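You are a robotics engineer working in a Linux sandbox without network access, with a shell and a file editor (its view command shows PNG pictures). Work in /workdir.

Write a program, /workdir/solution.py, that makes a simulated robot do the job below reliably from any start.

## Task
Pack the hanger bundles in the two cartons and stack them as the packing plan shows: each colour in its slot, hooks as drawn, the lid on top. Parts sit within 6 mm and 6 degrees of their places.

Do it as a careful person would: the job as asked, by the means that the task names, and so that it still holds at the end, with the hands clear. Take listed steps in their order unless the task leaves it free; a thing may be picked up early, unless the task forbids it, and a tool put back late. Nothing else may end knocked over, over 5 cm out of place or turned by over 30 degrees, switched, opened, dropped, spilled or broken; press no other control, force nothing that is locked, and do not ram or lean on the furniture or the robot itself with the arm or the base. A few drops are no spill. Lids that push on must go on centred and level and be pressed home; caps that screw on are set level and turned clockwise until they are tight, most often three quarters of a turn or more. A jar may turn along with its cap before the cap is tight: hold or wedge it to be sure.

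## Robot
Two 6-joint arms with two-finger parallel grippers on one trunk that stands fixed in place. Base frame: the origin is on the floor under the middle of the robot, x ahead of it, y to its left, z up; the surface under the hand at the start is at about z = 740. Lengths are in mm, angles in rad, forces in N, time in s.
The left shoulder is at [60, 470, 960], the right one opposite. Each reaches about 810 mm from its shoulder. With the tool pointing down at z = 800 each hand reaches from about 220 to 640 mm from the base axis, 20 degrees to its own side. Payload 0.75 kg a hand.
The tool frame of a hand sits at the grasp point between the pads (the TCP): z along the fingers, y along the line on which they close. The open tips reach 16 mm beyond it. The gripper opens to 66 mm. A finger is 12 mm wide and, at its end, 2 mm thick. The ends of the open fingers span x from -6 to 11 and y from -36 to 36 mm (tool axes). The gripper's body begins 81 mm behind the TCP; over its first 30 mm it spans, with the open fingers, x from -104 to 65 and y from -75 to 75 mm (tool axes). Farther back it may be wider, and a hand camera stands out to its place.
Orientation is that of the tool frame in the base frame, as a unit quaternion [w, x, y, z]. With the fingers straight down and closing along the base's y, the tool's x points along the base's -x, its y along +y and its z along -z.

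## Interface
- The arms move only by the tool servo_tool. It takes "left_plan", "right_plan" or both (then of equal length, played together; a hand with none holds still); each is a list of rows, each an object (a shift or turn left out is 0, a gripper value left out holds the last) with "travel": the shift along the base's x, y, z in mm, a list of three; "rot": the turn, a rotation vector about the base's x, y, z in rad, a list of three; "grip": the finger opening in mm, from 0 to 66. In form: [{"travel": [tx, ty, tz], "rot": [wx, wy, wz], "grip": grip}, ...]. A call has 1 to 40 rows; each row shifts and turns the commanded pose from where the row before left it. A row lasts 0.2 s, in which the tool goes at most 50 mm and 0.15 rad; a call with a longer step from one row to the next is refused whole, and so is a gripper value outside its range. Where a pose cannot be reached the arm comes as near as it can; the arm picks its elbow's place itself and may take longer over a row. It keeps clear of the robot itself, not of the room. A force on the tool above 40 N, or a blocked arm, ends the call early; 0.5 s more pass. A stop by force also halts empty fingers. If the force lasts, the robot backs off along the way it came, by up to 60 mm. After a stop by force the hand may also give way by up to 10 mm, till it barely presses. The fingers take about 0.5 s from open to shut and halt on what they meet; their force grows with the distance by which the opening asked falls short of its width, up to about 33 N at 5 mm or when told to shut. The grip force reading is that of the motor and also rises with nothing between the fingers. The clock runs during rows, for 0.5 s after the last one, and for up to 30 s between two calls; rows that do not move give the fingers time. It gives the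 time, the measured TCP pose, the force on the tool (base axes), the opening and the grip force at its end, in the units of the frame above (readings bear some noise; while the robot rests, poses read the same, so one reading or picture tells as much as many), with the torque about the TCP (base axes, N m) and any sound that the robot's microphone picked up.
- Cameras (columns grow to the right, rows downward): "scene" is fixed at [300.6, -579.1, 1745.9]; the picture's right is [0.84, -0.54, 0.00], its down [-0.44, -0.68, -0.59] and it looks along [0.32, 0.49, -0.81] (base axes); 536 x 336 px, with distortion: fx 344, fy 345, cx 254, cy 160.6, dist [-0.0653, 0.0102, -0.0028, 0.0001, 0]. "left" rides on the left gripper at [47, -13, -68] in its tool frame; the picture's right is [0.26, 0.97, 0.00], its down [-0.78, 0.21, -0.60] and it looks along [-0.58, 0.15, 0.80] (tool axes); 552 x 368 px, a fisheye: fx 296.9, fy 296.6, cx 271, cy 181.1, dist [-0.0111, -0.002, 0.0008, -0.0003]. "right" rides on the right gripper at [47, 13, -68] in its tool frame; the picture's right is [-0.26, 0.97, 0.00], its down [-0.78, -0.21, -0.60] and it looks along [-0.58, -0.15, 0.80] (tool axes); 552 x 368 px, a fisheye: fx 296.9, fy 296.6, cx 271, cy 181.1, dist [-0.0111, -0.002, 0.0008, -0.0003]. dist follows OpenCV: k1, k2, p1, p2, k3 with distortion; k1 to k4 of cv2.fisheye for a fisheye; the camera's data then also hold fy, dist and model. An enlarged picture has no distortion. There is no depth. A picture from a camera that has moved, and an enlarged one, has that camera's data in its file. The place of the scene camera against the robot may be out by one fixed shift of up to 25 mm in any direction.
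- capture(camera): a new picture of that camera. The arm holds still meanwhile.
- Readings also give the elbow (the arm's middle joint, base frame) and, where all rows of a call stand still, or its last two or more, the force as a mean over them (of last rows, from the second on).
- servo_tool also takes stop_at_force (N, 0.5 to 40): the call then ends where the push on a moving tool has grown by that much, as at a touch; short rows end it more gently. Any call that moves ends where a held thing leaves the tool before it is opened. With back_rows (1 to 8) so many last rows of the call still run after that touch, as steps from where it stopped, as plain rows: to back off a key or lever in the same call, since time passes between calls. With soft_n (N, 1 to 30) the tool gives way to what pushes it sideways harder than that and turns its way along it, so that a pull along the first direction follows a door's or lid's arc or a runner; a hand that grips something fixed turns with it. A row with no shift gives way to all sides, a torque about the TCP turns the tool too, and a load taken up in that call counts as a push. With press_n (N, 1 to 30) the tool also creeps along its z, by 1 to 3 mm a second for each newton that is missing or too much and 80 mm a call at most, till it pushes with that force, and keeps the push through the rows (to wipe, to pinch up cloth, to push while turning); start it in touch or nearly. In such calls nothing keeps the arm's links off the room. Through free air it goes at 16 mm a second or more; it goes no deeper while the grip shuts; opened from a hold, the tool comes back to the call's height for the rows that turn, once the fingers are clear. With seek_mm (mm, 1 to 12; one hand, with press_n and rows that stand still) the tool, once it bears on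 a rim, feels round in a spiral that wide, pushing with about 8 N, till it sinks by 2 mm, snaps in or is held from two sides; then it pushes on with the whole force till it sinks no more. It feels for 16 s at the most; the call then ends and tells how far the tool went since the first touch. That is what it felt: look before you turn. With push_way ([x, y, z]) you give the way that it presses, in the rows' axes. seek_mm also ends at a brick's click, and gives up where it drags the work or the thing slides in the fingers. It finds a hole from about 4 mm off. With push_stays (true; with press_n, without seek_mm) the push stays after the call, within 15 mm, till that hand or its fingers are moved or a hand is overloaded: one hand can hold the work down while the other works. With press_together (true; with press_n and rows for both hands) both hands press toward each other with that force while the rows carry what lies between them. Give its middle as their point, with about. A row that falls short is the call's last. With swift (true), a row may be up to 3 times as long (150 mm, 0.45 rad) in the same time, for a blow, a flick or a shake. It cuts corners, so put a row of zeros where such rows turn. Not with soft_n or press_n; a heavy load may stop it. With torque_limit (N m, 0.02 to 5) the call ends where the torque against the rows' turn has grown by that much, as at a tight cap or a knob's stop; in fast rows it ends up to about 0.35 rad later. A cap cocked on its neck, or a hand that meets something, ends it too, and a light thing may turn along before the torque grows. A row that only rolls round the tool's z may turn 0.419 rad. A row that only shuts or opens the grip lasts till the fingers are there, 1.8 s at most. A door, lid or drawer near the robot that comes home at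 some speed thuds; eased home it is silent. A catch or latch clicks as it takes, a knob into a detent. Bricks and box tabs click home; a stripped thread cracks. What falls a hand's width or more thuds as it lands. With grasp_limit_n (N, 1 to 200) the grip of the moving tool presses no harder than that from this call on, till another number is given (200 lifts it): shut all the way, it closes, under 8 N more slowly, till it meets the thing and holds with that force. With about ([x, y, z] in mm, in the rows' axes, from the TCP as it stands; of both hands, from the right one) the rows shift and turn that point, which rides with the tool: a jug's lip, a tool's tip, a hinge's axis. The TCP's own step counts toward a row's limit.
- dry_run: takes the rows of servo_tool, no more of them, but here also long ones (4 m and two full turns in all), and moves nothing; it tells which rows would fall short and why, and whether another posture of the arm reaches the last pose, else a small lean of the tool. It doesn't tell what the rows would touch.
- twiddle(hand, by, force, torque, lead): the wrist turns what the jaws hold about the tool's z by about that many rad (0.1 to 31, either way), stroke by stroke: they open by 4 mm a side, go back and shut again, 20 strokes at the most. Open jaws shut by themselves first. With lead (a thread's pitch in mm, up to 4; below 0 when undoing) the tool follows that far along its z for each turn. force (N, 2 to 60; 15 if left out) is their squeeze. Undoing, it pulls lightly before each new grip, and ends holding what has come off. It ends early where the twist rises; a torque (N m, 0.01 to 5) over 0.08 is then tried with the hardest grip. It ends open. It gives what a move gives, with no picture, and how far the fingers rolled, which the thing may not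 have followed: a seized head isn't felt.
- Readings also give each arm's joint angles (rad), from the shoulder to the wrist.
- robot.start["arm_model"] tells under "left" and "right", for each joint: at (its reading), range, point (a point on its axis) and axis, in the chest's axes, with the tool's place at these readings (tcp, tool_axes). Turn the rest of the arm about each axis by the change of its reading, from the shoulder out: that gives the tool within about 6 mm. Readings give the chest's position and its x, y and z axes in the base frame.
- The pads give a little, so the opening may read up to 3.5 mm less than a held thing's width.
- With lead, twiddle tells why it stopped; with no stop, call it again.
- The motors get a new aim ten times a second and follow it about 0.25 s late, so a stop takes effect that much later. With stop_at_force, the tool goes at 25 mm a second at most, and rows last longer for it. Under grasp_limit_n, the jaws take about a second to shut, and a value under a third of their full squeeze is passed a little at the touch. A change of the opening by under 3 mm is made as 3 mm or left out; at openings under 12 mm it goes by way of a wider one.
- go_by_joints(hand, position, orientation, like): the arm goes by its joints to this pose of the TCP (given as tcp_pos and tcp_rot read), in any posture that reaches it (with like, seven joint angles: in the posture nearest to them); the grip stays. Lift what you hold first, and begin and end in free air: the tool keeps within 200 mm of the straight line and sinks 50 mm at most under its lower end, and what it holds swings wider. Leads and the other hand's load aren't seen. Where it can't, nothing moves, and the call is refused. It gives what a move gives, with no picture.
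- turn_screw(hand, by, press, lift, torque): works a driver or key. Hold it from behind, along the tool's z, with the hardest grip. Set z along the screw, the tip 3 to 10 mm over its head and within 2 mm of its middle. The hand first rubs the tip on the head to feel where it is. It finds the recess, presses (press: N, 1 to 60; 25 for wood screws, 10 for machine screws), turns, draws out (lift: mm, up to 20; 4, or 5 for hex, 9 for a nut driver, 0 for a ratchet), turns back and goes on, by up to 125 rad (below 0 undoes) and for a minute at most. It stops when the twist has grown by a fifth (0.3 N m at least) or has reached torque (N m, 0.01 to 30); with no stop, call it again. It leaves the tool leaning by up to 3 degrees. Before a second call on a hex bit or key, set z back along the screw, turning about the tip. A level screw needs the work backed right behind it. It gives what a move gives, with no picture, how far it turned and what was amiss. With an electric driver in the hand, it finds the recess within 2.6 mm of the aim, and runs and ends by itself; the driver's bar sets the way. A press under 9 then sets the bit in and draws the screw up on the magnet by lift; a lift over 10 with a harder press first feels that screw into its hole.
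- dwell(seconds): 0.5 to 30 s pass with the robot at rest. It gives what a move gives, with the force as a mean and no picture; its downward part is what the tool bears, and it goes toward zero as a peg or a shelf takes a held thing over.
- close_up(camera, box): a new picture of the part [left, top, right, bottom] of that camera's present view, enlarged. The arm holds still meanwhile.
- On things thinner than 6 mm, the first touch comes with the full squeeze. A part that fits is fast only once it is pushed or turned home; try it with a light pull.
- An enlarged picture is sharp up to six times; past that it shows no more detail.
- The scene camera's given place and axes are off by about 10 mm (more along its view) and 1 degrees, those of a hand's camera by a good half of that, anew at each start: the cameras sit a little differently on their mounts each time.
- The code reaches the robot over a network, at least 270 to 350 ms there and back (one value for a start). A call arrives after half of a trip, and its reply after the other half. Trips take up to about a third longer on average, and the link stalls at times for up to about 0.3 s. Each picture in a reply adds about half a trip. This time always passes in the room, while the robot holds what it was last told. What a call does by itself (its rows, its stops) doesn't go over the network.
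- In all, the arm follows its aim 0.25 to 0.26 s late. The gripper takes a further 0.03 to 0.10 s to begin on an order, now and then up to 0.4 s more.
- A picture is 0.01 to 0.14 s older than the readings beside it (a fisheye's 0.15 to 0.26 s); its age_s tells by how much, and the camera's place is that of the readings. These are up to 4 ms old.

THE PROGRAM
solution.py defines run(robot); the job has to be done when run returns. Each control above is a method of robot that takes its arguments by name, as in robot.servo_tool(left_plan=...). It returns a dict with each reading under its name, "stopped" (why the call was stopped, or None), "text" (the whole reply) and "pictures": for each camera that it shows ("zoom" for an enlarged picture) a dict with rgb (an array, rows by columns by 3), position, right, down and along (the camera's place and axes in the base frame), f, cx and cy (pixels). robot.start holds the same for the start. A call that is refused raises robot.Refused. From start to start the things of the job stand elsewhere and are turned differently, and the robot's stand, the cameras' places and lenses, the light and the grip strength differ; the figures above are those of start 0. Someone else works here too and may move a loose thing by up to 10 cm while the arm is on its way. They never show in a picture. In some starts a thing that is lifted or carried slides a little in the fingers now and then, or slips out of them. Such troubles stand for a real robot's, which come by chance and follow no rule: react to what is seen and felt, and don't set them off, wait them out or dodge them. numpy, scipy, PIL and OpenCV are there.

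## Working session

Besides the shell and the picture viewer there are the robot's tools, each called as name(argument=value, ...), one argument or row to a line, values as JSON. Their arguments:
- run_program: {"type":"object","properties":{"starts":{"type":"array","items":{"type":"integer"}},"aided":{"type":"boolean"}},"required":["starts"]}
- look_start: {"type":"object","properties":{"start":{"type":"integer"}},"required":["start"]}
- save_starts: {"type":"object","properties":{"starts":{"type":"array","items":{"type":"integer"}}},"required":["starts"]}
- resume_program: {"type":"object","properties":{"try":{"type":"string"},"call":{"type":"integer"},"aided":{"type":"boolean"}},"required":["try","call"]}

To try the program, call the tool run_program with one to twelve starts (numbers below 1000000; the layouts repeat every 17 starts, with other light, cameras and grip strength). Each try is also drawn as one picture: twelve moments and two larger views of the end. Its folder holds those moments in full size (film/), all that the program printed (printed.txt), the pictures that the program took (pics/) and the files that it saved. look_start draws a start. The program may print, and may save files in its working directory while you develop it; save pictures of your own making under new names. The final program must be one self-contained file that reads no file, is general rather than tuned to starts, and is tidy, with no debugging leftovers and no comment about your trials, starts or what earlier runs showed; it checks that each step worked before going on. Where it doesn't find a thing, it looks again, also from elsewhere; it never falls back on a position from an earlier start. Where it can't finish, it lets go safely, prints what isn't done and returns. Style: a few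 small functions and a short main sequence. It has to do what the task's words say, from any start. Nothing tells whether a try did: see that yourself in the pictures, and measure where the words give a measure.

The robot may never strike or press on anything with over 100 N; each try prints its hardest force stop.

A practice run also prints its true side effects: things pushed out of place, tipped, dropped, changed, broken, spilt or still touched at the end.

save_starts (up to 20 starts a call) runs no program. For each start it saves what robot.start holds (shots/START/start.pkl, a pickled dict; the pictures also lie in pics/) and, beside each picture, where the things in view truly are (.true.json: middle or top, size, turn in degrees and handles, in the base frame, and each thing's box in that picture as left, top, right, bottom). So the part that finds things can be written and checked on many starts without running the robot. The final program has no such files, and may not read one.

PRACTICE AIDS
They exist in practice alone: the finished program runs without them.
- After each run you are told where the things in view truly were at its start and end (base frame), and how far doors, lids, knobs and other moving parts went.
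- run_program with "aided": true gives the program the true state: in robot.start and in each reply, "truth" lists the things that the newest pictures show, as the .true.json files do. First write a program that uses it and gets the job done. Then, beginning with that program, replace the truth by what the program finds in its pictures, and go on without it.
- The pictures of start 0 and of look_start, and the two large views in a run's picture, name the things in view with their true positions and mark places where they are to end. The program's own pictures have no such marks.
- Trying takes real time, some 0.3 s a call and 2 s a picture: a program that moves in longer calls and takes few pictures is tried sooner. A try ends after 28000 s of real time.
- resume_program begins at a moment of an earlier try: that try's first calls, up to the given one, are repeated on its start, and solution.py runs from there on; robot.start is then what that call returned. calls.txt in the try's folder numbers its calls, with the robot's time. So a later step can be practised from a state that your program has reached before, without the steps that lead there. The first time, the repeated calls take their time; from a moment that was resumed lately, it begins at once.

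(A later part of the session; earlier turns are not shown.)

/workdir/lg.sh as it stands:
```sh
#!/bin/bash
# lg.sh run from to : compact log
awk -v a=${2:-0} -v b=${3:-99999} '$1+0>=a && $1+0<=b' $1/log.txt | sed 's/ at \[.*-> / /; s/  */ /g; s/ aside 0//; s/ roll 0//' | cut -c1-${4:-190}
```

```bash
cd /workdir; cat src/40_vision.py src/50_survey.py src/55_finding.py
```

```text
# -------------------------------------------------------------------- vision

class View:
    """One picture, with the eye that took it."""

    def __init__(self, picture, eye):
        self.picture, self.eye, self.q = picture, eye, eye.q
        self.rgb = cv2.GaussianBlur(picture['rgb'].astype(np.float32), (0, 0), .7)
        self.rgb /= np.percentile(self.rgb[..., 0], 90)
        r, g, b = np.moveaxis(self.rgb, 2, 0)
        self.channels = np.dstack([r - .6 * b, (r - b) / (r + b + .1), self.rgb.max(2), (b - r) / (r + b + .1),
                                   (r + b - 2 * g) / (r + g + .1), (g - b) / (g + b + .1), 2 * g - r - b, self.rgb.min(2)])
        self.covered = np.zeros(r.shape, np.uint8)
        self.covered[:3] = self.covered[-3:] = self.covered[:, :3] = self.covered[:, -3:] = 1

    def cover_fingers(self):
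        for s in (-1, 1):
            corners = apply(inv(self.eye.mount()), finger_corners(self.eye.width, s))
            for a, b in zip(corners, corners[1:]):
                pixels = self.project(np.linspace(a, b, 4).reshape(-1, 3))
                cv2.fillConvexPoly(self.covered, cv2.convexHull(pixels.round().astype(np.int32)), 1)
        self.covered = cv2.dilate(self.covered, np.ones((5, 5)))

    def pose(self):
        return self.eye.camera(self.q)[0]

    def project(self, points):
        """Pixels of points in the camera's frame."""
        c, k = self.picture, self.picture.get('dist')
        x, y, z = np.moveaxis(points, -1, 0)
        if c.get('model') == 'fisheye':
            r = np.hypot(x, y) + 1e-9
            t = np.arctan2(r, z)
            scale = t * np.polyval([*k[::-1], 1], np.minimum(t * t, 3)) / r
            x, y = x * scale, y * scale
        else:
            x, y = np.clip([x, y] / np.maximum(z, 1), -1.5, 1.5)
            if k is not None:
                rr = x * x + y * y
                scale = 1 + rr * (k[0] + rr * (k[1] + rr * k[4]))
                x, y = (x * scale + 2 * k[2] * x * y + k[3] * (rr + 2 * x * x),
                        y * scale + 2 * k[3] * x * y + k[2] * (rr + 2 * y * y))
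        return np.stack([c['f'] * x + c['cx'], c.get('fy', c['f']) * y + c['cy']], -1)

    def at(self, image, pixels):
        """Nearest values of an image."""
        u = np.clip(pixels + .5, 0, np.array(self.covered.shape[::-1]) - 1).astype(int)
        return image[u[..., 1], u[..., 0]]

    def covers(self, points):
        """Which points of the camera's frame are outside the picture or behind the fingers."""
        return (points[:, 2] < 10) | (self.at(self.covered, self.project(points)) > 0)

    def tints(self, points):
        """The names of the colours at those points of the camera's frame that the picture shows."""
        values = self.at(self.channels, self.project(points[~self.covers(points)]))[:, None, BLUE:GOLD]
        return np.array(list(TINTS))[norm(values - list(TINTS.values())).argmin(1)]


def hits(points, boxes):
    """How far before each point of the camera's frame its line of sight enters each box; nan if it doesn't."""
    back, inner = inv(boxes).astype(np.float32), (1 - .3 / half_sizes(boxes))[..., None].astype(np.float32)
    rays = back[:, :3, :3] @ points.T.astype(np.float32) + 1e-12
    near, far = ((s * inner - back[:, :3, 3:]) / rays for s in (-1, 1))
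    enter, leave = np.minimum(near, far).max(1), np.maximum(near, far).min(1)
    return np.where((enter < leave) & (leave > 0), (1 - enter) * norm(points), np.nan)


def trace(view, edges, T):
    """Pixels of edge points, their normals, and how far a twist of T moves them along these."""
    points = apply(T, edges[:, :3])
    pixels = view.project(points)
    slope = (view.project(points[:, None] + .01 * T[:3, :3].T) - pixels[:, None]) / .01
    normals = np.einsum('ni,nij->nj', edges[:, 3:6], slope) @ [[0, 1], [-1, 0]]
    normals /= norm(normals)[:, None] + 1e-9
    push = np.einsum('nij,nj->ni', slope, normals)
    side = np.where((push * edges[:, 6:9]).sum(1) < 0, -1, 1)[:, None]
    normals, push = normals * side, push * side
    return pixels - normals * edges[:, 10:11], normals, np.c_[push, np.cross(edges[:, :3], push)]


def nearest_steps(view, edges, pixels, normals, reach):
    """How far along each normal the picture steps up; nan where it doesn't."""
    s = np.arange(-reach - 1, reach + 1.1, .5)
    line = (pixels[:, None] + s[:, None] * normals[:, None]).astype(np.float32)
    each = np.arange(len(edges))
    values = cv2.remap(view.channels, line, None, cv2.INTER_LINEAR)[each, :, edges[:, 9].astype(int)]
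    rise = values[:, 2:] - values[:, :-2]
    a, b, c = rise[:, :-2], rise[:, 1:-1], rise[:, 2:]
    worth = ((b >= a) & (b > c) & (b > .02)) * np.minimum(b, .12) * np.exp(-(s[2:-2] / reach) ** 2)
    best = each, worth.argmax(1)
    found = s[2:-2][best[1]] + .25 * (a - c)[best] / ((a - 2 * b + c)[best] - 1e-9)
    return np.where(worth[best] > 0, found, np.nan)


class Fit:
    """A shape laid on the edges of a view: its pose in the camera's frame and how well it is known."""

    def __init__(self, view, shape, guess, cov, screens=()):
        self.view, self.shape, self.guess, self.screens = view, shape, guess, np.reshape(screens, (-1, 4, 4))
        self.pose, self.prior, self.count, self.share = guess, np.linalg.inv(cov), 0, 0
        self.look()
        if len(self.edges) < 16:
            return
        moves = trace(view, self.edges, guess)[2]
        doubt = np.sqrt(np.percentile(np.einsum('ni,ij,nj->n', moves, cov, moves), 75))
        starts = self.likely_twists(cov, doubt) if doubt > 2.5 else [np.zeros(6)]
        tries = [self.refine(twist, (7, 5, 3)) for twist in starts]
        twist = max(tries, key=lambda t: t[1].sum() - t[0] @ self.prior @ t[0] / 2)[0]
        self.pose = guess @ exp(twist)
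        self.look()
        if len(self.edges) >= 16:
            twist, met, self.weight, self.pull = self.refine(twist, (3, 2, 2))
            ways = [met[abs(self.edges[:, 3:6]).argmax(1) == axis] for axis in (X, Y)]
            self.pose, self.count = guess @ exp(twist), met.sum()
            self.share = min([met.mean()] + [way.mean() + .15 for way in ways if len(way) >= 12])

    def look(self):
        """Keep the edge points that can be seen."""
        edges = self.shape.edges.copy()
        sides = np.cross(edges[:, :3] - inv(self.pose)[:3, 3], edges[:, 3:6])
        sides *= (np.sign((sides * edges[:, 6:9]).sum(1)) / norm(sides))[:, None]
        edges[:, :3] -= sides * edges[:, 11:]
        self.edges = edges[self.shows(edges[:, :3] - 1.3 * sides * (edges[:, 11:] > 0), edges[:, 9])]

    def shows(self, points, colours):
        """Which points are in plain view, with nothing of that colour behind them."""
        points = apply(self.pose, points)
        seen = ~self.view.covers(points)
        before = hits(points[seen], np.vstack([self.pose @ self.shape.boxes, self.screens]))
        alike = np.r_[self.shape.colours, [WARM] * len(self.screens)][:, None] == colours[seen]
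        seen[seen] = ~((before > 2) | alike & (before < np.inf)).any(0)
        return seen

    def likely_twists(self, cov, doubt):
        view, edges = self.view, self.edges[::1 + len(self.edges) // 90]
        normals, each = trace(view, edges, self.guess)[1], np.arange(len(edges))
        soft = cv2.GaussianBlur(view.channels, (0, 0), np.clip(doubt / 8, 1, 2.5))
        rises = np.stack([cv2.Sobel(soft, -1, 1, 0), cv2.Sobel(soft, -1, 0, 1)], -1) / 8
        twists, kept = np.zeros((1, 6)), []
        for scale, count in ((1.3, 1500), (.3, 800), (.12, 500)):
            twists = twists[np.arange(count) % len(twists)] + RANDOM.multivariate_normal(np.zeros(6), cov * scale ** 2, count)
            pixels = view.project(apply(self.guess @ exp(twists), edges[:, :3]))
            rise = (view.at(rises, pixels)[:, each, edges[:, 9].astype(int)] * normals).sum(-1)
            order = np.argsort(-np.clip(rise, -.01, .025).sum(1))[:40]
            twists, pixels = twists[order], pixels[order]
        for i in range(len(twists)):
            if all(abs(((pixels[i] - pixels[j]) * normals).sum(1)).mean() > 2.5 for j in kept):
                kept.append(i)
        return twists[kept[:4]]

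    def refine(self, twist, reaches):
        for reach in reaches:
            pixels, normals, moves = trace(self.view, self.edges, self.guess @ exp(twist))
            gaps = np.nan_to_num(nearest_steps(self.view, self.edges, pixels, normals, reach), nan=99)
            for _ in range(3):
                weights = (1 + (gaps / (.35 * reach)) ** 2) ** -2 / (.6 * reach) ** 2
                weight = moves.T @ (moves * weights[:, None])
                change = np.linalg.solve(weight + self.prior, moves.T @ (weights * gaps) - self.prior @ twist)
                twist, gaps = twist + change, gaps - moves @ change
        return twist, abs(gaps) < .9, weight, self.prior @ twist


# ------------------------------------------------- calibration and placement

class SceneCamera:
    name, q, jitter = 'scene', np.zeros(6), spread(.4, .4, 2.5, .01, .01, .03)

    def __init__(self, picture):
        self.stated, self.error = stated_pose(picture), np.zeros(6)
        self.doubt = np.linalg.inv(spread(18, 18, 22, 1.2, 1.2, 1.2))

    def camera(self, q):
        T = np.broadcast_to(self.stated @ exp(self.error), np.shape(q)[:-1] + (4, 4))
        return T, adjoint(T)


class Place:
    """Where a thing stands between two disturbances."""

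    def __init__(self, T, cov):
        self.first, self.doubt, self.error = T, np.linalg.inv(cov), np.zeros(6)

    def pose(self):
        return self.first @ exp(self.error)

    def again(self, cov):
        """A new place about here, as high and as level as this one was first taken to be."""
        return Place(self.first @ exp(self.error * [1, 1, 0, 0, 0, 1]), cov)


class Survey:
    """Finds the errors of arms and cameras and the places of things from all sightings together."""

    def __init__(self, eyes):
        self.sightings = {eye: [] for eye in eyes}
        self.solve()

    def expect(self, view, place):
        """Pose of a place in a view's frame, and its covariance."""
        camera, twists = view.eye.camera(view.q)
        T = place.pose()
        moves, span = -adjoint(inv(T)) @ twists, self.spans[view.eye]
        if place in self.spans:
            moves, span = np.c_[moves, np.eye(6)], np.r_[span, self.spans[place]]
        cov = moves @ self.cov[np.ix_(span, span)] @ moves.T
        cov += carried(inv(T) @ camera, view.eye.jitter) + (0 if place in self.spans else inv(place.doubt))
        return inv(camera) @ T, cov

    def add(self, fit, place):
        """Note a sighting of a place, or (with None) of the eye's own fingers."""
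        jitter = carried(inv(fit.pose), fit.view.eye.jitter) * (.2 if place is None else 1)
        scale = min(1, 150 / fit.count)
        blur = scale * inv(np.eye(6) + scale * fit.weight @ jitter)
        self.sightings[fit.view.eye].append((fit.view.q, place, inv(fit.pose), blur @ fit.weight, blur @ fit.pull))
        self.solve()

    def vagueness(self, place, points):
        """The largest standard deviation of points at a place, given the calibration."""
        span = self.spans.get(place)
        covs = carried(pose(*-points.T), inv(place.doubt if span is None else self.weight[np.ix_(span, span)]))
        return np.linalg.eigvalsh(covs[:, :3, :3]).max() ** .5

    def forget(self, place):
        for sightings in self.sightings.values():
            sightings[:] = [sighting for sighting in sightings if sighting[1] is not place]

    def solve(self):
        places = (sighting[1] for sightings in self.sightings.values() for sighting in sightings if sighting[1])
        unknowns = list(dict.fromkeys([*self.sightings, *places]))
        ends = np.cumsum([len(unknown.error) for unknown in unknowns])
        self.spans = {unknown: np.arange(end - len(unknown.error), end) for unknown, end in zip(unknowns, ends)}
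        for _ in range(2):
            H, g = np.zeros((ends[-1], ends[-1])), np.zeros(ends[-1])
            for unknown, span in self.spans.items():
                H[np.ix_(span, span)], g[span] = unknown.doubt, unknown.doubt @ unknown.error
            for eye in self.sightings:
                if self.sightings[eye]:
                    self.gather(eye, H, g)
            self.weight, self.cov = H, inv(H)
            for unknown, span in self.spans.items():
                unknown.error = unknown.error - self.cov[span] @ g

    def gather(self, eye, H, g):
        q, places, back, weights, pulls = zip(*self.sightings[eye])
        cameras, twists = eye.camera(np.array(q))
        T = np.array([place.pose() if place else camera @ inv(eye.mount()) for place, camera in zip(places, cameras)])
        misses, slopes = log(np.array(back) @ inv(cameras) @ T), -adjoint(inv(T)) @ twists
        for place, miss, moves, weight, pull in zip(places, misses, slopes, weights, pulls):
            if place:
                moves, span = np.c_[moves, np.eye(6)], np.r_[self.spans[eye], self.spans[place]]
            else:
                moves, span = moves[:, 15:], self.spans[eye][15:]
            trust = 1 / (1 + miss @ weight @ miss / 30)
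            H[np.ix_(span, span)] += trust * moves.T @ weight @ moves
            g[span] += trust * moves.T @ (weight @ miss - pull)


def sight_fingers(survey, view):
    """Find where the camera sits on its hand."""
    arm, span = view.eye, survey.spans[view.eye][15:]
    cov = carried(arm.mount(), survey.cov[np.ix_(span, span)] + .2 * arm.jitter)
    fit = Fit(view, fingers_shape(arm.width), inv(arm.mount()), cov)
    if fit.share > .6:
        survey.add(fit, None)


# ------------------------------------------------------------------- finding

CELL, BORDER = 5, 56
GROUND = np.moveaxis(np.mgrid[-30:1330:CELL, -930:930:CELL], 0, -1)
YAWS = np.arange(36) * np.pi / 36
CREST = np.array([(s * x, 0, z) for s in (-1, 1) for x, z in [(8, 125), (17, 118), *((x, 73 - .364 * x) for x in range(30, 125, 13))]])


class Search:
    """Tries shapes at every yaw and place on the table in one view."""

    def __init__(self, view):
        self.view, self.layers = view, {}
        self.picture = cv2.GaussianBlur(view.channels, (0, 0), .8)
        self.picture[view.covered > 0] = np.nan

    def shifted(self, cell, channel):
        """What the view shows at that many cells from each place."""
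        x, y, level = cell
        if level not in self.layers:
            points = np.dstack([GROUND, np.full(GROUND.shape[:2], TABLE + level * CELL)])
            pixels = self.view.project(apply(inv(self.view.pose()), points))
            self.layers[level] = np.moveaxis(self.view.at(self.picture, pixels), 2, 0).copy()
        return self.layers[level][channel, BORDER + x:x - BORDER, BORDER + y:y - BORDER]

    def scores(self, pairs, channels, full, yaws=YAWS):
        """How much higher the view is at the first point of each pair than at the second."""
        cells = np.round(apply(pose(yaw=yaws)[:, None], pairs) / CELL).astype(int)
        return np.array([sum(np.nan_to_num(np.clip(self.shifted(a, c) - self.shifted(b, c), -full, full), copy=False)
                             for (a, b), c in zip(turned, channels)) for turned in cells]) / (full * len(pairs))

    def places(self, shape, height):
        """The likeliest poses of a carton, the lid or the card that high over the table."""
        edges, yaws = shape.placed(pose(z=height)).edges[::len(shape.edges) // 80], YAWS - np.pi * (shape is CARD)
        ways = edges[:, 6:9] / norm(edges[:, 6:9])[:, None]
        pairs = edges[:, None, :3] + [[4], [-7]] * ways[:, None]
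        return (raised(T, height) for T in peaks(self.scores(pairs, edges[:, 9].astype(int), .15, yaws), yaws, .15))

    def racks(self):
        """The likeliest poses of a row of seven bundles."""
        pairs = [(p, p + (0, aside, 0)) for p in CREST for aside in (-20, 20)]
        pairs += [((s * 118, 0, 24), (s * x, 0, 11)) for s in (-1, 1) for x in (140, 145, 150, 155)]
        pairs = np.add(pairs, (0, 0, RACK_FLOOR))
        single = np.max([self.scores(pairs, [c] * len(pairs), .25) for c in COLOURS.values()], 0)
        slots = np.round(apply(pose(yaw=YAWS), RACK_SLOTS[:, :3, 3])[..., :2] / CELL).astype(int)
        rows = [sum(np.roll(layer, -cell, (0, 1)) for cell in cells) / 7 for layer, cells in zip(single, slots)]
        return peaks(np.array(rows), YAWS, .4)


def peaks(scores, yaws, least):
    """The best poses that lie well apart."""
    for _ in range(8):
        k, i, j = np.unravel_index(scores.argmax(), scores.shape)
        if scores[k, i, j] < least:
            return
        yield pose(*GROUND[BORDER + i, BORDER + j], TABLE, yaws[k])
        scores[np.arange(k - 3, k + 4) % len(yaws), max(i - 4, 0):i + 5, max(j - 4, 0):j + 5] = -1
```

```bash
cd /workdir; sed -n 3p t68.py; grep -n "def shape" -A22 t66.py t60.py | cut -c1-260 | head -70
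```

```text
V={'stadium':setp(base,a_=4.8,b_=.01,r=3.2,k_=0),'stadium gold':setp(base,a_=4.8,b_=.01,r=3.2,k_=0,bl_g=-.6),'round':setp(base,a_=5.7,b_=.9,r=2.3,k_=0),'sheared':setp(base,a_=5.7,b_=1,r=2.2,k_=.6,k_shL=-.6,k_barL=-.6,k_hk=-.3,k_neck=0),'square':setp(base,a_=6.5,b_=1.7,r=1.3,k_=0)}
```

```bash
cd /workdir; grep -n "def shape" t6*.py; cat t66.py | cut -c1-300; head -40 t65.py | cut -c1-300
```

```text
t63.py:4:def shape(P,col):
from t63 import *
from multiprocessing import Pool
G=defaultdict(list)
for o in D: G[o['group']].append(o)
G=[g for g in G.values() if any(o['eye']!='scene' for o in g)]
Pn=np.load('/tmp/P.npy')
def setp(P,**k):
    P=P.copy()
    for a,b in k.items():
        for i,n in enumerate(names):
            if n.startswith(a): P[i]=b
    return P
def est(a):
    g,P,give,jit,key,scene=a; o=g[0]; hold=o[key]; T0=o['htool']@hold; H=inv(carried(inv(hold),spread(*give))); x=np.zeros(6); used=0; sh=shape(P,o['col'])[0]; shares=[]
    for o in g:
        if o['eye']=='scene' and not scene: continue
        v,scr=mk(o); B=pose(*o['creep'])@T0; guess=inv(o['cam'])@B@exp(x); J=SceneCamera.jitter if o['eye']=='scene' else spread(.7,.7,jit,.07,.07,.07)
        f=Fit(v,sh,guess,inv(H)+carried(inv(guess),J),scr); shares.append(f.share)
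        if f.share<.35 or f.count<25: continue
        sc=min(1,150/f.count); blur=sc*inv(np.eye(6)+sc*f.weight@carried(inv(f.pose),J)); Wt=blur@f.weight; xf=log(inv(B)@o['cam']@f.pose)
        b=H@x+Wt@xf+blur@f.pull; H=H+Wt; x=np.linalg.solve(H,b); used+=1
    T=o['gauge']@pose(*o['creep'])@T0@exp(x); e=T[:3,:3].T@(np.array(o['truth']['centre'])-apply(T,[(0,0,63.5)])[0])
    T1=o['gauge']@pose(*o['creep'])@T0; e1=T1[:3,:3].T@(np.array(o['truth']['centre'])-apply(T1,[(0,0,63.5)])[0])
    return [o['holder']=='left',used,*e,wrap(o['truth']['yaw']*DEG-yaw_of(T))/DEG,o['truth']['tilt']-np.degrees(np.arccos(T[2,2])),np.mean(shares),*e1,wrap(o['truth']['yaw']*DEG-yaw_of(T1))/DEG]
def test(pool,name,*a):
    R=np.array(pool.map(est,[(g,*a) for g in G],20),float); s=''
    for h in(0,1): A=R[R[:,0]==h]; s+=f' mean {A[:,2:6].mean(0)}'
    print(f'{name:22s}',len(R),'unused',int((R[:,1]==0).sum()),'rms',np.sqrt((R[:,2:7]**2).mean(0)),'yaw>1.3',int((abs(R[:,5])>1.3).sum()),s,'share %.2f'%R[:,7].mean(),flush=True); return R
if __name__=='__main__':
  with Pool(2) as pool:
    old=(2.5,.5,3.5,3,5,1.5); new=(2.5,.4,3.5,3,5,.5)
    R=test(pool,'old',P0,old,.7,'hold',1); print('no measure: rms',np.sqrt((R[:,8:]**2).mean(0)))
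    R=test(pool,'old nominal',P0,old,.7,'hold0',0); print('nominal: rms',np.sqrt((R[:,8:]**2).mean(0)))
    test(pool,'old tight',P0,new,.7,'hold0',0)
    test(pool,'new',Pn,old,.7,'hold0',0)
    test(pool,'new tight',Pn,new,.7,'hold0',0)
    test(pool,'new tight jit',Pn,new,2.5,'hold0',0)
    test(pool,'new tight scene',Pn,new,.7,'hold0',1)
from t63 import *
from multiprocessing import Pool
W=[o for o in D if o['eye']!='scene' and o['truth']['tilt']<=1]
for p,T in pickle.load(open('/tmp/face.pkl','rb')): W.append(dict(face=1,pic=p,fit=T,col='blue'))
def one(a):
    o,P=a; global cache
    if cache[0]!=P.tobytes(): cache=P.tobytes(),{c:shape(P,c)[0] for c in COLOURS},{c:[shape(P+.05*e,c)[0].edges for e in np.eye(len(P))] for c in COLOURS}
    _,S,dS=cache; sh=S[o['col']]; k=len(P); face='face' in o
    if face:
        class E: q=None
        v,scr=View(rec.pic(o['pic']),E),(); f=Fit(v,sh,o['fit'],spread(1,1,1,.5,.5,.5)); row=None
    else:
        v,scr=mk(o); f=Fit(v,sh,o.get('fit',inv(o['cam'])@o['T']),spread(3,3,3,3,3,3),scr)
        if f.share<.4 or f.count<40: return
        T=o['gauge']@o['cam']@f.pose; e=T[:3,:3].T@(np.array(o['truth']['centre'])-apply(T,[(0,0,63.5)])[0]); dr=log(inv(T)@pose(yaw=o['truth']['yaw']*DEG))[3:]
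        row=[o['holder']=='left',list(COLOURS).index(o['col']),*e,*dr/DEG,f.share]
        if norm(e)>8: return
    E,sides=sil(sh.edges,f.pose); keep=f.shows(E[:,:3]-1.3*sides*(E[:,11:]>0),E[:,9]); E=E[keep]
    px=v.picture['f']/norm(f.pose[:3,3]+f.pose[:3,2]*60); reach=int(np.clip(2*px,3,12))
    u,n,mv=trace(v,E,f.pose); gap=np.nan_to_num(nearest_steps(v,E,u,n,reach),nan=99)
    J=np.stack([((trace(v,sil(x,f.pose)[0][keep],f.pose)[0]-u)*n).sum(1)/.05 for x in dS[o['col']]],1); J[abs(J).max(1)>8*px]=0
    w=(1+(gap/(.4*reach))**2)**-2/(.5*reach)**2*(20 if face else 1); A=np.c_[J,mv]; h=A.T@(A*w[:,None]); b=A.T@(w*gap); h[k:,k:]+=f.prior*.01
    if not face:
        M=adjoint(pose(z=-63.5)); s=.4 if o['truth']['tilt']==0 else .9; wt=1/np.array([1,1,1,s*DEG,s*DEG,.4*DEG])**2
        h[k:,k:]+=M.T@(M*wt[:,None]); b[k:]+=M.T@(wt*np.r_[e,dr])
    K=h[:k,k:]@inv(h[k:,k:]); return h[:k,:k]-K@h[k:,:k],b[:k]-K@b[k:],row,f.pose
cache=(None,)
P=P0.copy(); prior=np.diag(1/np.array([1.5]*6+[.7]+[2]*25+[.3]*4)**2)
with Pool(2) as pool:
  for it in range(6):
    H=prior.copy(); g=prior@(P0-P); R=[]
    for o,r in zip(W,pool.map(one,[(o,P) for o in W],40)):
        if r: H+=r[0]; g+=r[1]; o['fit']=r[3]; R+=[r[2]]*bool(r[2])
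    R=np.array(R); P=P+1.5*np.linalg.solve(H,g)
    for hh in(0,1): A=R[R[:,0]==hh]; print(it,hh,len(A),'median',np.median(A[:,2:],0),'mad',1.48*np.median(abs(A[:,2:]-np.median(A[:,2:],0)),0))
    if it>3 or it==0: print(' '.join(f'{a}={b:.2f}' for a,b in zip(names,P)),flush=True)
np.save('/tmp/P.npy',P); pickle.dump([(o['pic'],o['fit']) for o in W if 'face' in o],open('/tmp/face2.pkl','wb'))
```

```bash
cd /workdir; sed -n 1,26p t63.py | cut -c1-330
```

```text
from t61 import *
names='a_sh b_sh a_bar b_bar a_hk b_hk r z0 x1 z1 x2 z2 x3 z3 x4 z4 x5 z5 z6 hr hz hx er ex ez hR k_shR k_barR k_shL k_barL k_neck k_hk bl_b bl_p bl_g bl_w'.split()
P0=np.array([6.8,1.8,6.8,1.8,6.8,1.8,1.1,74,12,65.7,119,26.8,124.6,19,123.5,10.5,116,5.5,5.5,19,105.5,0,11.8,116,15.5,21.7,0,0,0,0,0,0,0,0,0,0.])
def shape(P,col):
    p=dict(zip(names,P)); counts=iter(COUNTS) if COUNTS else None; bl=P[-4+['blue','pink','gold','white'].index(col)]
    half=[(0,p['z0']),(p['x1'],p['z1']),(p['x2'],p['z2']),(p['x3'],p['z3']),(p['x4'],p['z4']),(p['x5'],p['z5']),(0,p['z6'])]
    hook=[(p['hx']+p['hr']*np.cos(a),p['hz']+p['hr']*np.sin(a)) for a in np.linspace(-15,195,8)*DEG]
    edges,boxes,cs=[],[],[]
    for li,line in enumerate((half,np.multiply(half,(-1,1)),[(0,p['z0']),(0,84.5)],hook)):
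        for k,((x0,z0),(x1,z1)) in enumerate(zip(line,line[1:])):
            part='hk' if li>1 else 'bar' if k==5 else 'sh'; a,b=p['a_'+part],p['b_'+part]
            T,length=pose(x0,0,z0)@move(RY,np.arctan2(z0-z1,x1-x0)),np.hypot(x1-x0,z1-z0)
            sk=p['k_'+(part+'RL'[li] if li<2 else ('neck','hk')[li-2])]
            c=next(counts) if counts else max(2,int(length/6)); cs.append(c)
            wires=[edge((0,a*s+sk*t,b*t),(length,a*s+sk*t,b*t),(0,-s,-t),OWN,bl,length/(c+.5),2,p['r']) for s in(-1,1) for t in(-1,1)]
            edges.append(Shape(wires).placed(T,OWN).edges); boxes.append(T@np.array([[1,0,0,0],[0,1,sk/b,0],[0,0,1,0],[0,0,0,1]])@box((-.5,length+.5),(-a-p['r'],a+p['r']),(-b-p['r'],b+p['r'])))
    for x,z,radius,way in((p['hx'],p['hz'],p['hR'],1),(p['hx'],p['hz'],p['hR'],-1),(p['ex'],p['ez'],p['er'],-1),(-p['ex'],p['ez'],p['er'],1)):
        edges.append(edge((x,-8,z),(x,8,z),(way,0,0),OWN,bl,3,1.2,radius))
    return Shape(edges,boxes,(),OWN).placed(np.eye(4),COLOURS[col]),cs
COUNTS=None; COUNTS=shape(P0,'blue')[1]
def sil(E,T):
    E=E.copy(); sides=np.cross(E[:,:3]-inv(T)[:3,3],E[:,3:6]); sides*=(np.sign((sides*E[:,6:9]).sum(1))/norm(sides))[:,None]; E[:,:3]-=sides*E[:,11:]; return E,sides
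if __name__=='__main__':
  W=[o for o in D if o['eye']!='scene']; P=P0.copy(); prior=np.diag(1/np.array([1.5]*6+[.7]+[2]*19+[.5]*4)**2)
  for it in range(4):
    S={c:shape(P,c)[0] for c in COLOURS}; dS={c:[shape(P+.05*e,c)[0].edges for e in np.eye(len(P))] for c in COLOURS}
```

```bash
cd /workdir; for d in runs/01[5-9]_* runs/02*; do [ -f $d/log.txt ] || continue; n=$(grep -c "lose" $d/log.txt); if [ $n -gt 0 ]; then echo "== $d"; awk '/: (left|right) tilt/{last=$0; k++} /SURVEY/{s=1} /lose/{ if(s) print "   " k, $0, "<-", substr(last,1,60)}' $d/log.txt | head -3; fi; done 2>/dev/null | cut -c1-150 | head -80
```

```text
== runs/015_start19
== runs/016_start30
   20 470  819 !!! lose upper carton <- 451  781 lid: left tilt 36 roll 8 at [-3.  0.] from [640. 28
   20 470  819 !!! lose lid <- 451  781 lid: left tilt 36 roll 8 at [-3.  0.] from [640. 28
   20 818 1655 !!! lose lid <- 451  781 lid: left tilt 36 roll 8 at [-3.  0.] from [640. 28
== runs/016_start31
   17 405  691 !!! lose upper carton <- 372  635 lid: left tilt 36 roll 8 at [-3.  0.] from [652. 38
   18 443  753 !!! lose upper carton <- 408  695 lid: left tilt 36 roll 8 at [-3.  0.] from [635. 33
   19 450  768 !!! lose lid <- 446  758 lid: left tilt 47 roll 0 at [-2.  0.] from [648. 11
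== runs/016_start33
   1  57  159 !!! lose lower carton <-  52  145 lower carton: left tilt 0 roll 0 at [-136.   -3.] f
== runs/017_start35
   11 417  913 !!! lose upper carton <- 410  892 upper carton: right tilt 32 roll 0 at [-11.  90.] f
== runs/017_start36
== runs/017_start37
   3 217  480 !!! lose lower carton <- 173  402 gold bundle: right tilt 20 roll 0 at [-2.  0.] from
== runs/018_start12
   19 1259 2131 !!! lose gold bundle <- 1152 1929 gold bundle: left tilt 35 roll 0 at [-5.  0.] from
== runs/018_start23
   1  65  166 !!! lose lower carton <-  57  144 lower carton: left tilt 0 roll 0 at [-136.    3.] f
== runs/018_start36
   9 287  523 !!! lose upper carton <- 275  498 upper carton: right tilt 32 roll 0 at [136. -11.] f
== runs/019_start12
   18 705 1138 !!! lose white bundle <- 540  919 white bundle: left tilt 20 roll 0 at [-2.  0.] from
== runs/019_start38
   2 101  198 !!! lose blue bundle <-  77  158 blue bundle: right tilt 41 roll 0 at [ 7. -0.] from
   2 106  208 !!! lose lower carton <-  77  158 blue bundle: right tilt 41 roll 0 at [ 7. -0.] from
== runs/019_start43
   4 221  441 !!! lose pink bundle <- 175  364 pink bundle: right tilt 28 roll 0 at [ 4. -0.] from
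== runs/021_start40
   14 1089 2016 !!! lose upper carton <- 1073 1991 upper carton: right tilt 32 roll 0 at [136. -31.] 
== runs/021_start41
   23 1553 2924 !!! lose white bundle <- 1470 2754 white bundle: right tilt 51 roll 0 at [ 9. -0.] fr
   24 1562 2943 !!! lose white bundle <- 1556 2928 white bundle: right tilt 51 roll 0 at [ 9. -0.] fr
   25 1571 2962 !!! lose white bundle <- 1565 2947 white bundle: right tilt 51 roll 0 at [ 9. -0.] fr
== runs/022_start45
   1  88  214 !!! lose lower carton <-  82  197 lower carton: right tilt 18 roll 0 at [136.  -8.] f
== runs/022_start46
   2 202  430 !!! lose lower carton <-  99  226 blue bundle: right tilt 35 roll 0 at [ 5. -0.] from
== runs/022_start47
   2 124  293 !!! lose lower carton <-  70  178 blue bundle: right tilt 28 roll 0 at [ 4. -0.] from
== runs/022_start50
```

```bash
cd /workdir; cat rec.py | head -40; grep -E ": (left|right) tilt" runs/022_start58/log.txt | head -24 | cut -c1-150
```

```text
"""dev only: record / replay the robot"""
import pickle,copy,glob,numpy as np,cv2,time
def strip(r):
    r=dict(r); r['pictures']={k:{a:b for a,b in v.items() if a!='rgb'} for k,v in r.get('pictures',{}).items()}; r.pop('text',None); return r
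class Recorder:
    def __init__(s,robot):
        s.r=robot; s.start=robot.start; s.Refused=robot.Refused; s.f=open('rec.pkl','wb'); s.n=0; s.last=robot.start; s.clock=0; s.put('start',{},robot.start)
    def put(s,name,kw,r):
        x=strip(r)
        if r.get('stopped') or 'sound' in r.get('text','').lower() or 'heard' in r.get('text','').lower(): x['text']=r.get('text')
        pickle.dump((s.n,name,kw,x),s.f); s.f.flush()
    def note(s,*a): pickle.dump((s.n,'note',a,None),s.f); s.f.flush()
    def __getattr__(s,name):
        def call(**kw):
            s.n+=1
            r=getattr(s.r,name)(**kw); s.put(name,kw,r); s.last=r; s.clock=r.get('clock',s.clock); return r
        return call
def load(d):
    f=open(d+'/rec.pkl','rb'); out=[]
    while True:
        try: out.append(pickle.load(f))
        except EOFError: return out
def fill(d,n,r):
    r=dict(r); r['pictures']={k:dict(v,rgb=cv2.imread(f'{d}/pics/{n:03d}_{k}.png')[...,::-1].copy()) for k,v in r['pictures'].items()}; return r
def load(d,pictures=True):
    f=open(d+'/rec.pkl','rb'); out=[]
    while True:
        try: out.append(pickle.load(f))
        except Exception: break
    files=[p for p in sorted(glob.glob(d+'/pics/*.png'),key=lambda p:int(p.split('/')[-1].split('_')[0])) if '/000_' not in p]
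    for n,name,kw,r in out:
        for k,v in (r or {}).get('pictures',{}).items():
            v['file']=f'{d}/pics/000_{k}.png' if name=='start' else files.pop(0)
            assert v['file'].endswith(k+'.png'),(v['file'],k)
    return out
def pic(v): return dict(v,rgb=cv2.imread(v['file'])[...,::-1].copy())
 56  149 lower carton: right tilt 32 roll 0 at [-136.   11.] from [ 664. -105.] -> stop [ 599. -208.  740.  -67.] aside 0
 82  184 lower carton: right tilt 18 roll 0 at [136.   8.] from [ 599. -209.] -> GOAL [ 633. -230.  740. -170.] aside 0
109  225 gold bundle: right tilt 35 roll 0 at [ 5. -0.] from [ 322. -275.] -> GOAL [ 621. -159.  791. -170.] aside 0
156  316 gold bundle: right tilt 35 roll 0 at [ 5. -0.] from [ 322. -275.] -> GOAL [ 628. -154.  791. -171.] aside 24
179  352 gold bundle: right tilt 35 roll 0 at [ 5. -0.] from [ 351. -278.] -> GOAL [ 632. -178.  791. -171.] aside 0
205  393 white bundle: right tilt 35 roll 0 at [ 5. -0.] from [ 293. -272.] -> GOAL [ 635. -201.  791. -171.] aside 0
230  436 white bundle: right tilt 35 roll 0 at [ 5. -0.] from [ 408. -284.] -> GOAL [ 639. -225.  791. -171.] aside 0
258  486 pink bundle: right tilt 35 roll 0 at [ 5. -0.] from [ 437. -287.] -> GOAL [ 642. -249.  791. -171.] aside 0
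284  533 blue bundle: right tilt 28 roll 0 at [ 4. -0.] from [ 264. -270.] -> GOAL [ 646. -273.  791. -171.] aside 0
309  576 blue bundle: right tilt 28 roll 0 at [ 4. -0.] from [ 380. -281.] -> GOAL [ 650. -298.  791. -171.] aside 0
333  612 upper carton: right tilt 0 roll 0 at [136.   3.] from [ 693. -476.] -> GOAL [ 639. -225.  883. -171.] aside 0
371  681 pink bundle: right tilt 41 roll 0 at [ 7. -0.] from [268. 146.] -> GOAL [ 351. -278.  741.  -96.] aside 0
484  907 white bundle: left tilt 0 roll 0 at [3. 0.] from [411. 171.] -> stop [268. 146. 741. -80.] aside 0
508  952 white bundle: right tilt 46 roll 0 at [ 8. -0.] from [268. 146.] -> GOAL [ 649. -296.  935. -171.] aside 0
534  999 blue bundle: left tilt 0 roll 0 at [3. 0.] from [382. 166.] -> stop [268. 146. 741. -80.] aside 0
557 1038 blue bundle: right tilt 46 roll 0 at [ 8. -0.] from [268. 146.] -> GOAL [ 645. -273.  935. -171.] aside 0
582 1086 gold bundle: right tilt 51 roll 0 at [ 9. -0.] from [325. 156.] -> GOAL [ 641. -249.  935. -171.] aside 0
610 1136 gold bundle: left tilt 0 roll 0 at [-3.  0.] from [296. 151.] -> stop [296. 151. 741. -80.] aside 0
670 1249 gold bundle: right tilt 51 roll 0 at [ 9. -0.] from [296. 151.] -> GOAL [ 638. -224.  935. -171.] aside 0
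699 1303 pink bundle: left tilt 0 roll 0 at [3. 0.] from [439. 176.] -> stop [296. 151. 741. -80.] aside 0
721 1344 pink bundle: right tilt 51 roll 0 at [ 9. -0.] from [296. 151.] -> GOAL [ 634. -201.  935. -171.] aside 0
748 1397 pink bundle: right tilt 51 roll 0 at [ 9. -0.] from [ 380. -281.] -> GOAL [ 630. -176.  935. -171.] aside 0
772 1440 white bundle: right tilt 46 roll 0 at [ 8. -0.] from [353. 161.] -> GOAL [ 351. -278.  741.  -96.] aside 0
794 1479 white bundle: right tilt 35 roll 0 at [ 5. -0.] from [ 351. -278.] -> GOAL [268. 146. 741. -80.] aside 0
```

```bash
cd /workdir; grep -E ": (left|right) tilt|lose|try |!!!" runs/017_start37/log.txt | sed -n 1,30p | cut -c1-150 | grep -v "try rack\|try pack" | head -24; echo; grep -E ": (left|right) tilt|lose|!!!" runs/022_start46/log.txt | head -8 | cut -c1-150; ./lg.sh runs/022_start46 99 210 150 | head -50
```

```text
  3    6     try carton [ 624.1 -316.8  740.    76.6]  +car 0.80/321
  3    6     try carton [463.   32.5 740.    9.7]  +car 0.99/158
  3    6     try lid [ 780. -425.  740.  165.]  -lid 0.00/0
  3    6     try lid [615. 340. 740.  80.]  -lid 0.48/68
  3    6     try lid [ 750. -555.  740.  170.]  -lid 0.46/26
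  4    6     try lid [611.6 330.3 740.   84.3]  +lid 0.89/124
 53  137 !!! lose rack
 53  137 !!! lose rack
118  309 lower carton: left tilt 18 roll 0 at [ -8. -90.] from [461.   8.] -> GOAL [312.   2. 740.  90.] aside 0
143  346 gold bundle: right tilt 20 roll 0 at [-2.  0.] from [ 323. -321.] -> GOAL [385.   2. 791.  90.] aside 0
173  402 gold bundle: right tilt 20 roll 0 at [-2.  0.] from [ 351. -320.] -> GOAL [361.   1. 791.  90.] aside 0
191  438   test |r -low 0.15/42!! v[8.2] |s -low 0.33/55!!! +gol 0.59/79 v[1.6] |l -low 0.18/97!!!! -gol 0.29/50 v[1.6] |l -low 0.21/95!!!!! -gol 0.32
193  438 !!! RECOVER the lower carton is not seen where it should be width 15.0 err [-0.5 -1.4 -2.5] yaw -0.7 tilt 2/0.3 low 906/911
200  457   test |r -low 0.17/53!!! v[8.2] |s +gol 0.56/102 v[1.6] |l +gol 0.58/95 v[1.0]
207  465   over |r -low 0.18/59!!!! v[8.2] |s +gol 0.59/107 v[1.6]
217  480 !!! lose lower carton
219  483     try lower carton [315.  15. 740.  90.]  -low 0.71/147
219  483     try lower carton [315. -25. 740.  90.]  -low 0.71/148
219  483     try lower carton [315.  45. 740.  90.]  -low 0.71/146

 77  185 lower carton: left tilt 0 roll 0 at [ 3. 90.] from [568. 100.] -> GOAL [325.  64. 740. -90.] aside 0
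 99  226 blue bundle: right tilt 35 roll 0 at [ 5. -0.] from [ 406. -241.] -> GOAL [399.  65. 791. -90.] aside -24
147  325 !!! ASIDE the blue bundle does not go in err [-9.1 1.8 2.7] yaw -1.8 tilt 10/1.1 low 886/903
184  403   over |r -low 0.18/72!!! v[12.4] |l -low 0.00/0!!!! +blu 0.58/100 v[1.7]
201  428 !!! RECOVER the blue bundle does not go in widths [66.0, 0.0]
202  430 !!! lose lower carton
205  434 blue bundle: right tilt 35 roll 0 at [ 5. -0.] from [ 406. -241.] -> GOAL [404.  79. 791. -90.] aside -49
237  491 blue bundle: right tilt 35 roll 0 at [ 5. -0.] from [ 291. -225.] -> GOAL [379.  79. 791. -90.] aside -24
 99 226 after |l -low 0.59/38 v[5.3] |s +low 0.99/374 v[1.0]
 99 226 lower moved [-0.4 0.6 0.1 -0.0 -0.1 0.4] err [-1.2 0.1 -0.1] yaw -0.2 tilt 0/0.1 low 740/740
 99 226 blue bundle: right tilt 35 GOAL [399. 65. 791. -90.] aside -24
111 248 over |r +low 0.97/88 v[1.2]
111 248 lower moved [-0.4 0.4 -0.1 0.0 0.1 -0.0] err [-0.7 -0.5 -0.0] yaw -0.1 tilt 0/0.0 low 740/740
111 248 over w 13.7 err [0.3 -0.4 0.9] yaw 0.1 tilt 1/0.3 low 909/909
115 261 wiggled() to [-3.1 0.5 6.2 -0.2 0.8 0.1] f [2.6, 3.7, 1.7] err [0.7 0.6 0.3] yaw -0.3 tilt 1/0.8 low 808/806
116 262 !! STANDS19 from [3.1 0.7 7.4] to [-5.6 4.9 14.3 0.7 1.4 -0.5] w 13.2 f [3.4, 1.6, 12.9] err [1.6 -0.8 2.3] yaw 0.3 tilt 0/1.5 low 807/803
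116 262 !! NOT IN 82/59 84/94 91/95
124 277 over |r +low 0.96/100 v[12.8 1.1] |l +low 0.95/160 +blu 0.63/131 v[1.5 0.7] |l +low 0.97/236 +blu 0.56/108 v[1.1 0.6]
124 277 blue moved [-2.5 -2.7 11.7 -1.0 1.7 1.0] err [0.9 1.2 -0.5] yaw -1.0 tilt 1/1.7 low 905/908
124 277 lower moved [0.6 0.1 -0.3 0.0 -0.0 -0.2] err [-0.5 -0.4 0.3] yaw 0.0 tilt 0/0.0 low 740/740
124 277 over w 13.1 err [0.9 1.2 -0.5] yaw -1.0 tilt 1/1.7 low 905/908
129 290 wiggled() to [0.6 -1.3 -1.5 -0.3 0.1 0.2] f [3.5, 3.4, -1.7] err [0.8 0.4 1.3] yaw -0.2 tilt 0/0.2 low 800/799
130 291 down19 from [0.6 1.6 1.6] to [0.1 0.2 0.5 0.1 -0.0 -0.0] w 12.8 f [1.3, 1.5, 0.8] err [0.4 0.3 1.3] yaw 0.1 tilt 1/0.1 low 792/791
131 291 !! SLID !44/82(w13.1) 92/93 !22/2(w12.8) err [0.4 0.3 0.3] yaw 0.1 tilt 1/0.1 low 791/791
131 291 !! NOT IN
139 306 over |r +low 0.96/77 v[12.5 1.3] |l +low 0.97/195 +blu 0.69/120 v[1.6 0.7] |l +low 0.94/178 +blu 0.75/144 v[1.1 0.6]
139 306 blue moved [-1.3 -1.6 7.0 -0.0 1.6 0.6] err [0.1 0.6 0.0] yaw -0.5 tilt 1/1.4 low 918/917
139 306 lower moved [-0.6 1.2 0.3 -0.0 0.0 -0.3] err [0.2 -0.1 -0.0] yaw 0.4 tilt 0/0.1 low 740/740
139 306 over w 12.8 err [0.1 0.6 0.0] yaw -0.5 tilt 1/1.4 low 918/917
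144 320 wiggled() to [-3.2 1.2 5.3 0.2 0.9 -0.2] f [8.6, 8.5, 5.5] err [-1.1 0.7 0.2] yaw -1.4 tilt 2/0.8 low 805/805
145 321 down19 from [3.2 1.5 6.5] to [-0.9 1.5 2.7 0.3 0.2 -0.0] w 12.9 f [-2.4, -4.2, 3.3] err [-8.6 1.4 2.7] yaw -0.6 tilt 10/0.3 low 776/794
146 321 !! SLID 81/83 93/95 !39/55 err [-8.6 1.4 2.7] yaw -1.6 tilt 10/0.3 low 775/794
146 321 !! NOT IN
147 325 !!! ASIDE the blue bundle does not go in err [-9.1 1.8 2.7] yaw -1.8 tilt 10/1.1 low 886/903
156 350 over |r -low 0.04/10! v[12.5] |l +blu 0.53/115 v[3.0] |l +blu 0.54/93 v[1.3]
156 350 blue moved [-21.0 3.3 6.0 2.4 11.1 -0.2] err [1.3 0.5 0.7] yaw -1.8 tilt 11/11.1 low 870/879
156 350 over w 12.8 err [1.3 0.5 0.7] yaw -1.8 tilt 11/11.1 low 870/879
162 363 wiggled() to [-2.7 -0.1 0.9 0.1 0.2 0.0] f [5.0, 1.6, -1.1] err [1.2 0.9 0.6] yaw -1.9 tilt 1/0.2 low 787/788
165 368 down19 from [2.7 0.1 1.2] to [-0.0 1.3 2.7 0.2 0.1 0.1] w 12.9 f [0.0, -2.4, 10.8] err [0.7 -0.1 0.9] yaw -1.0 tilt 0/0.3 low 744/743
166 368 !! SLID 71/57 90/94 !79/-23 err [0.7 -0.1 0.9] yaw -1.0 tilt 0/0.3 low 744/743
166 368 !! NOT IN
172 382 over |r -low 0.16/74!! v[12.4] |l +blu 0.60/133 v[1.5]
172 382 blue moved [-1.1 2.4 4.1 1.0 1.0 -0.1] err [-0.3 -0.5 1.4] yaw -1.0 tilt 1/0.7 low 889/887
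172 382 over w 12.8 err [-0.3 -0.5 1.4] yaw -1.0 tilt 1/0.7 low 889/887
178 388 !! SLID 92/96 !76/-30 err [2.4 0.3 1.3] yaw -0.9 tilt 4/0.2 low 792/800
178 388 !! NOT IN
184 403 over |r -low 0.18/72!!! v[12.4] |l -low 0.00/0!!!! +blu 0.58/100 v[1.7]
184 403 blue moved [5.5 2.6 5.1 1.1 -2.9 -0.2] err [0.3 0.2 0.7] yaw -1.1 tilt 4/3.3 low 885/889
184 403 over w 12.7 err [0.3 0.2 0.7] yaw -1.1 tilt 4/3.3 low 885/889
192 417 wiggled() to [-0.5 0.9 2.0 0.1 0.2 0.0] f [5.0, 1.0, -1.2] err [0.1 -0.0 0.6] yaw -0.9 tilt 1/0.2 low 788/789
195 422 down19 from [0.5 0.9 2.2] to [-0.2 -0.9 3.9 -0.2 0.2 0.5] w 12.7 f [-1.5, -2.9, 6.0] err [-0.1 0.5 0.6] yaw -0.4 tilt 1/0.2 low 744/745
196 422 in 93/97 94/97 91/92
201 428 after 2 calls err [-0.1 -0.2 0.5] yaw 0.1 tilt 0/0.0 low 744/744
201 428 !!! RECOVER the blue bundle does not go in widths [66.0, 0.0]
202 430 !!! lose lower carton
204 434 |s
204 434 try lower carton [330.7 78.6 740. -89.9] +low 0.99/390
205 434 blue bundle: right tilt 35 GOAL [404. 79. 791. -90.] aside -49
```

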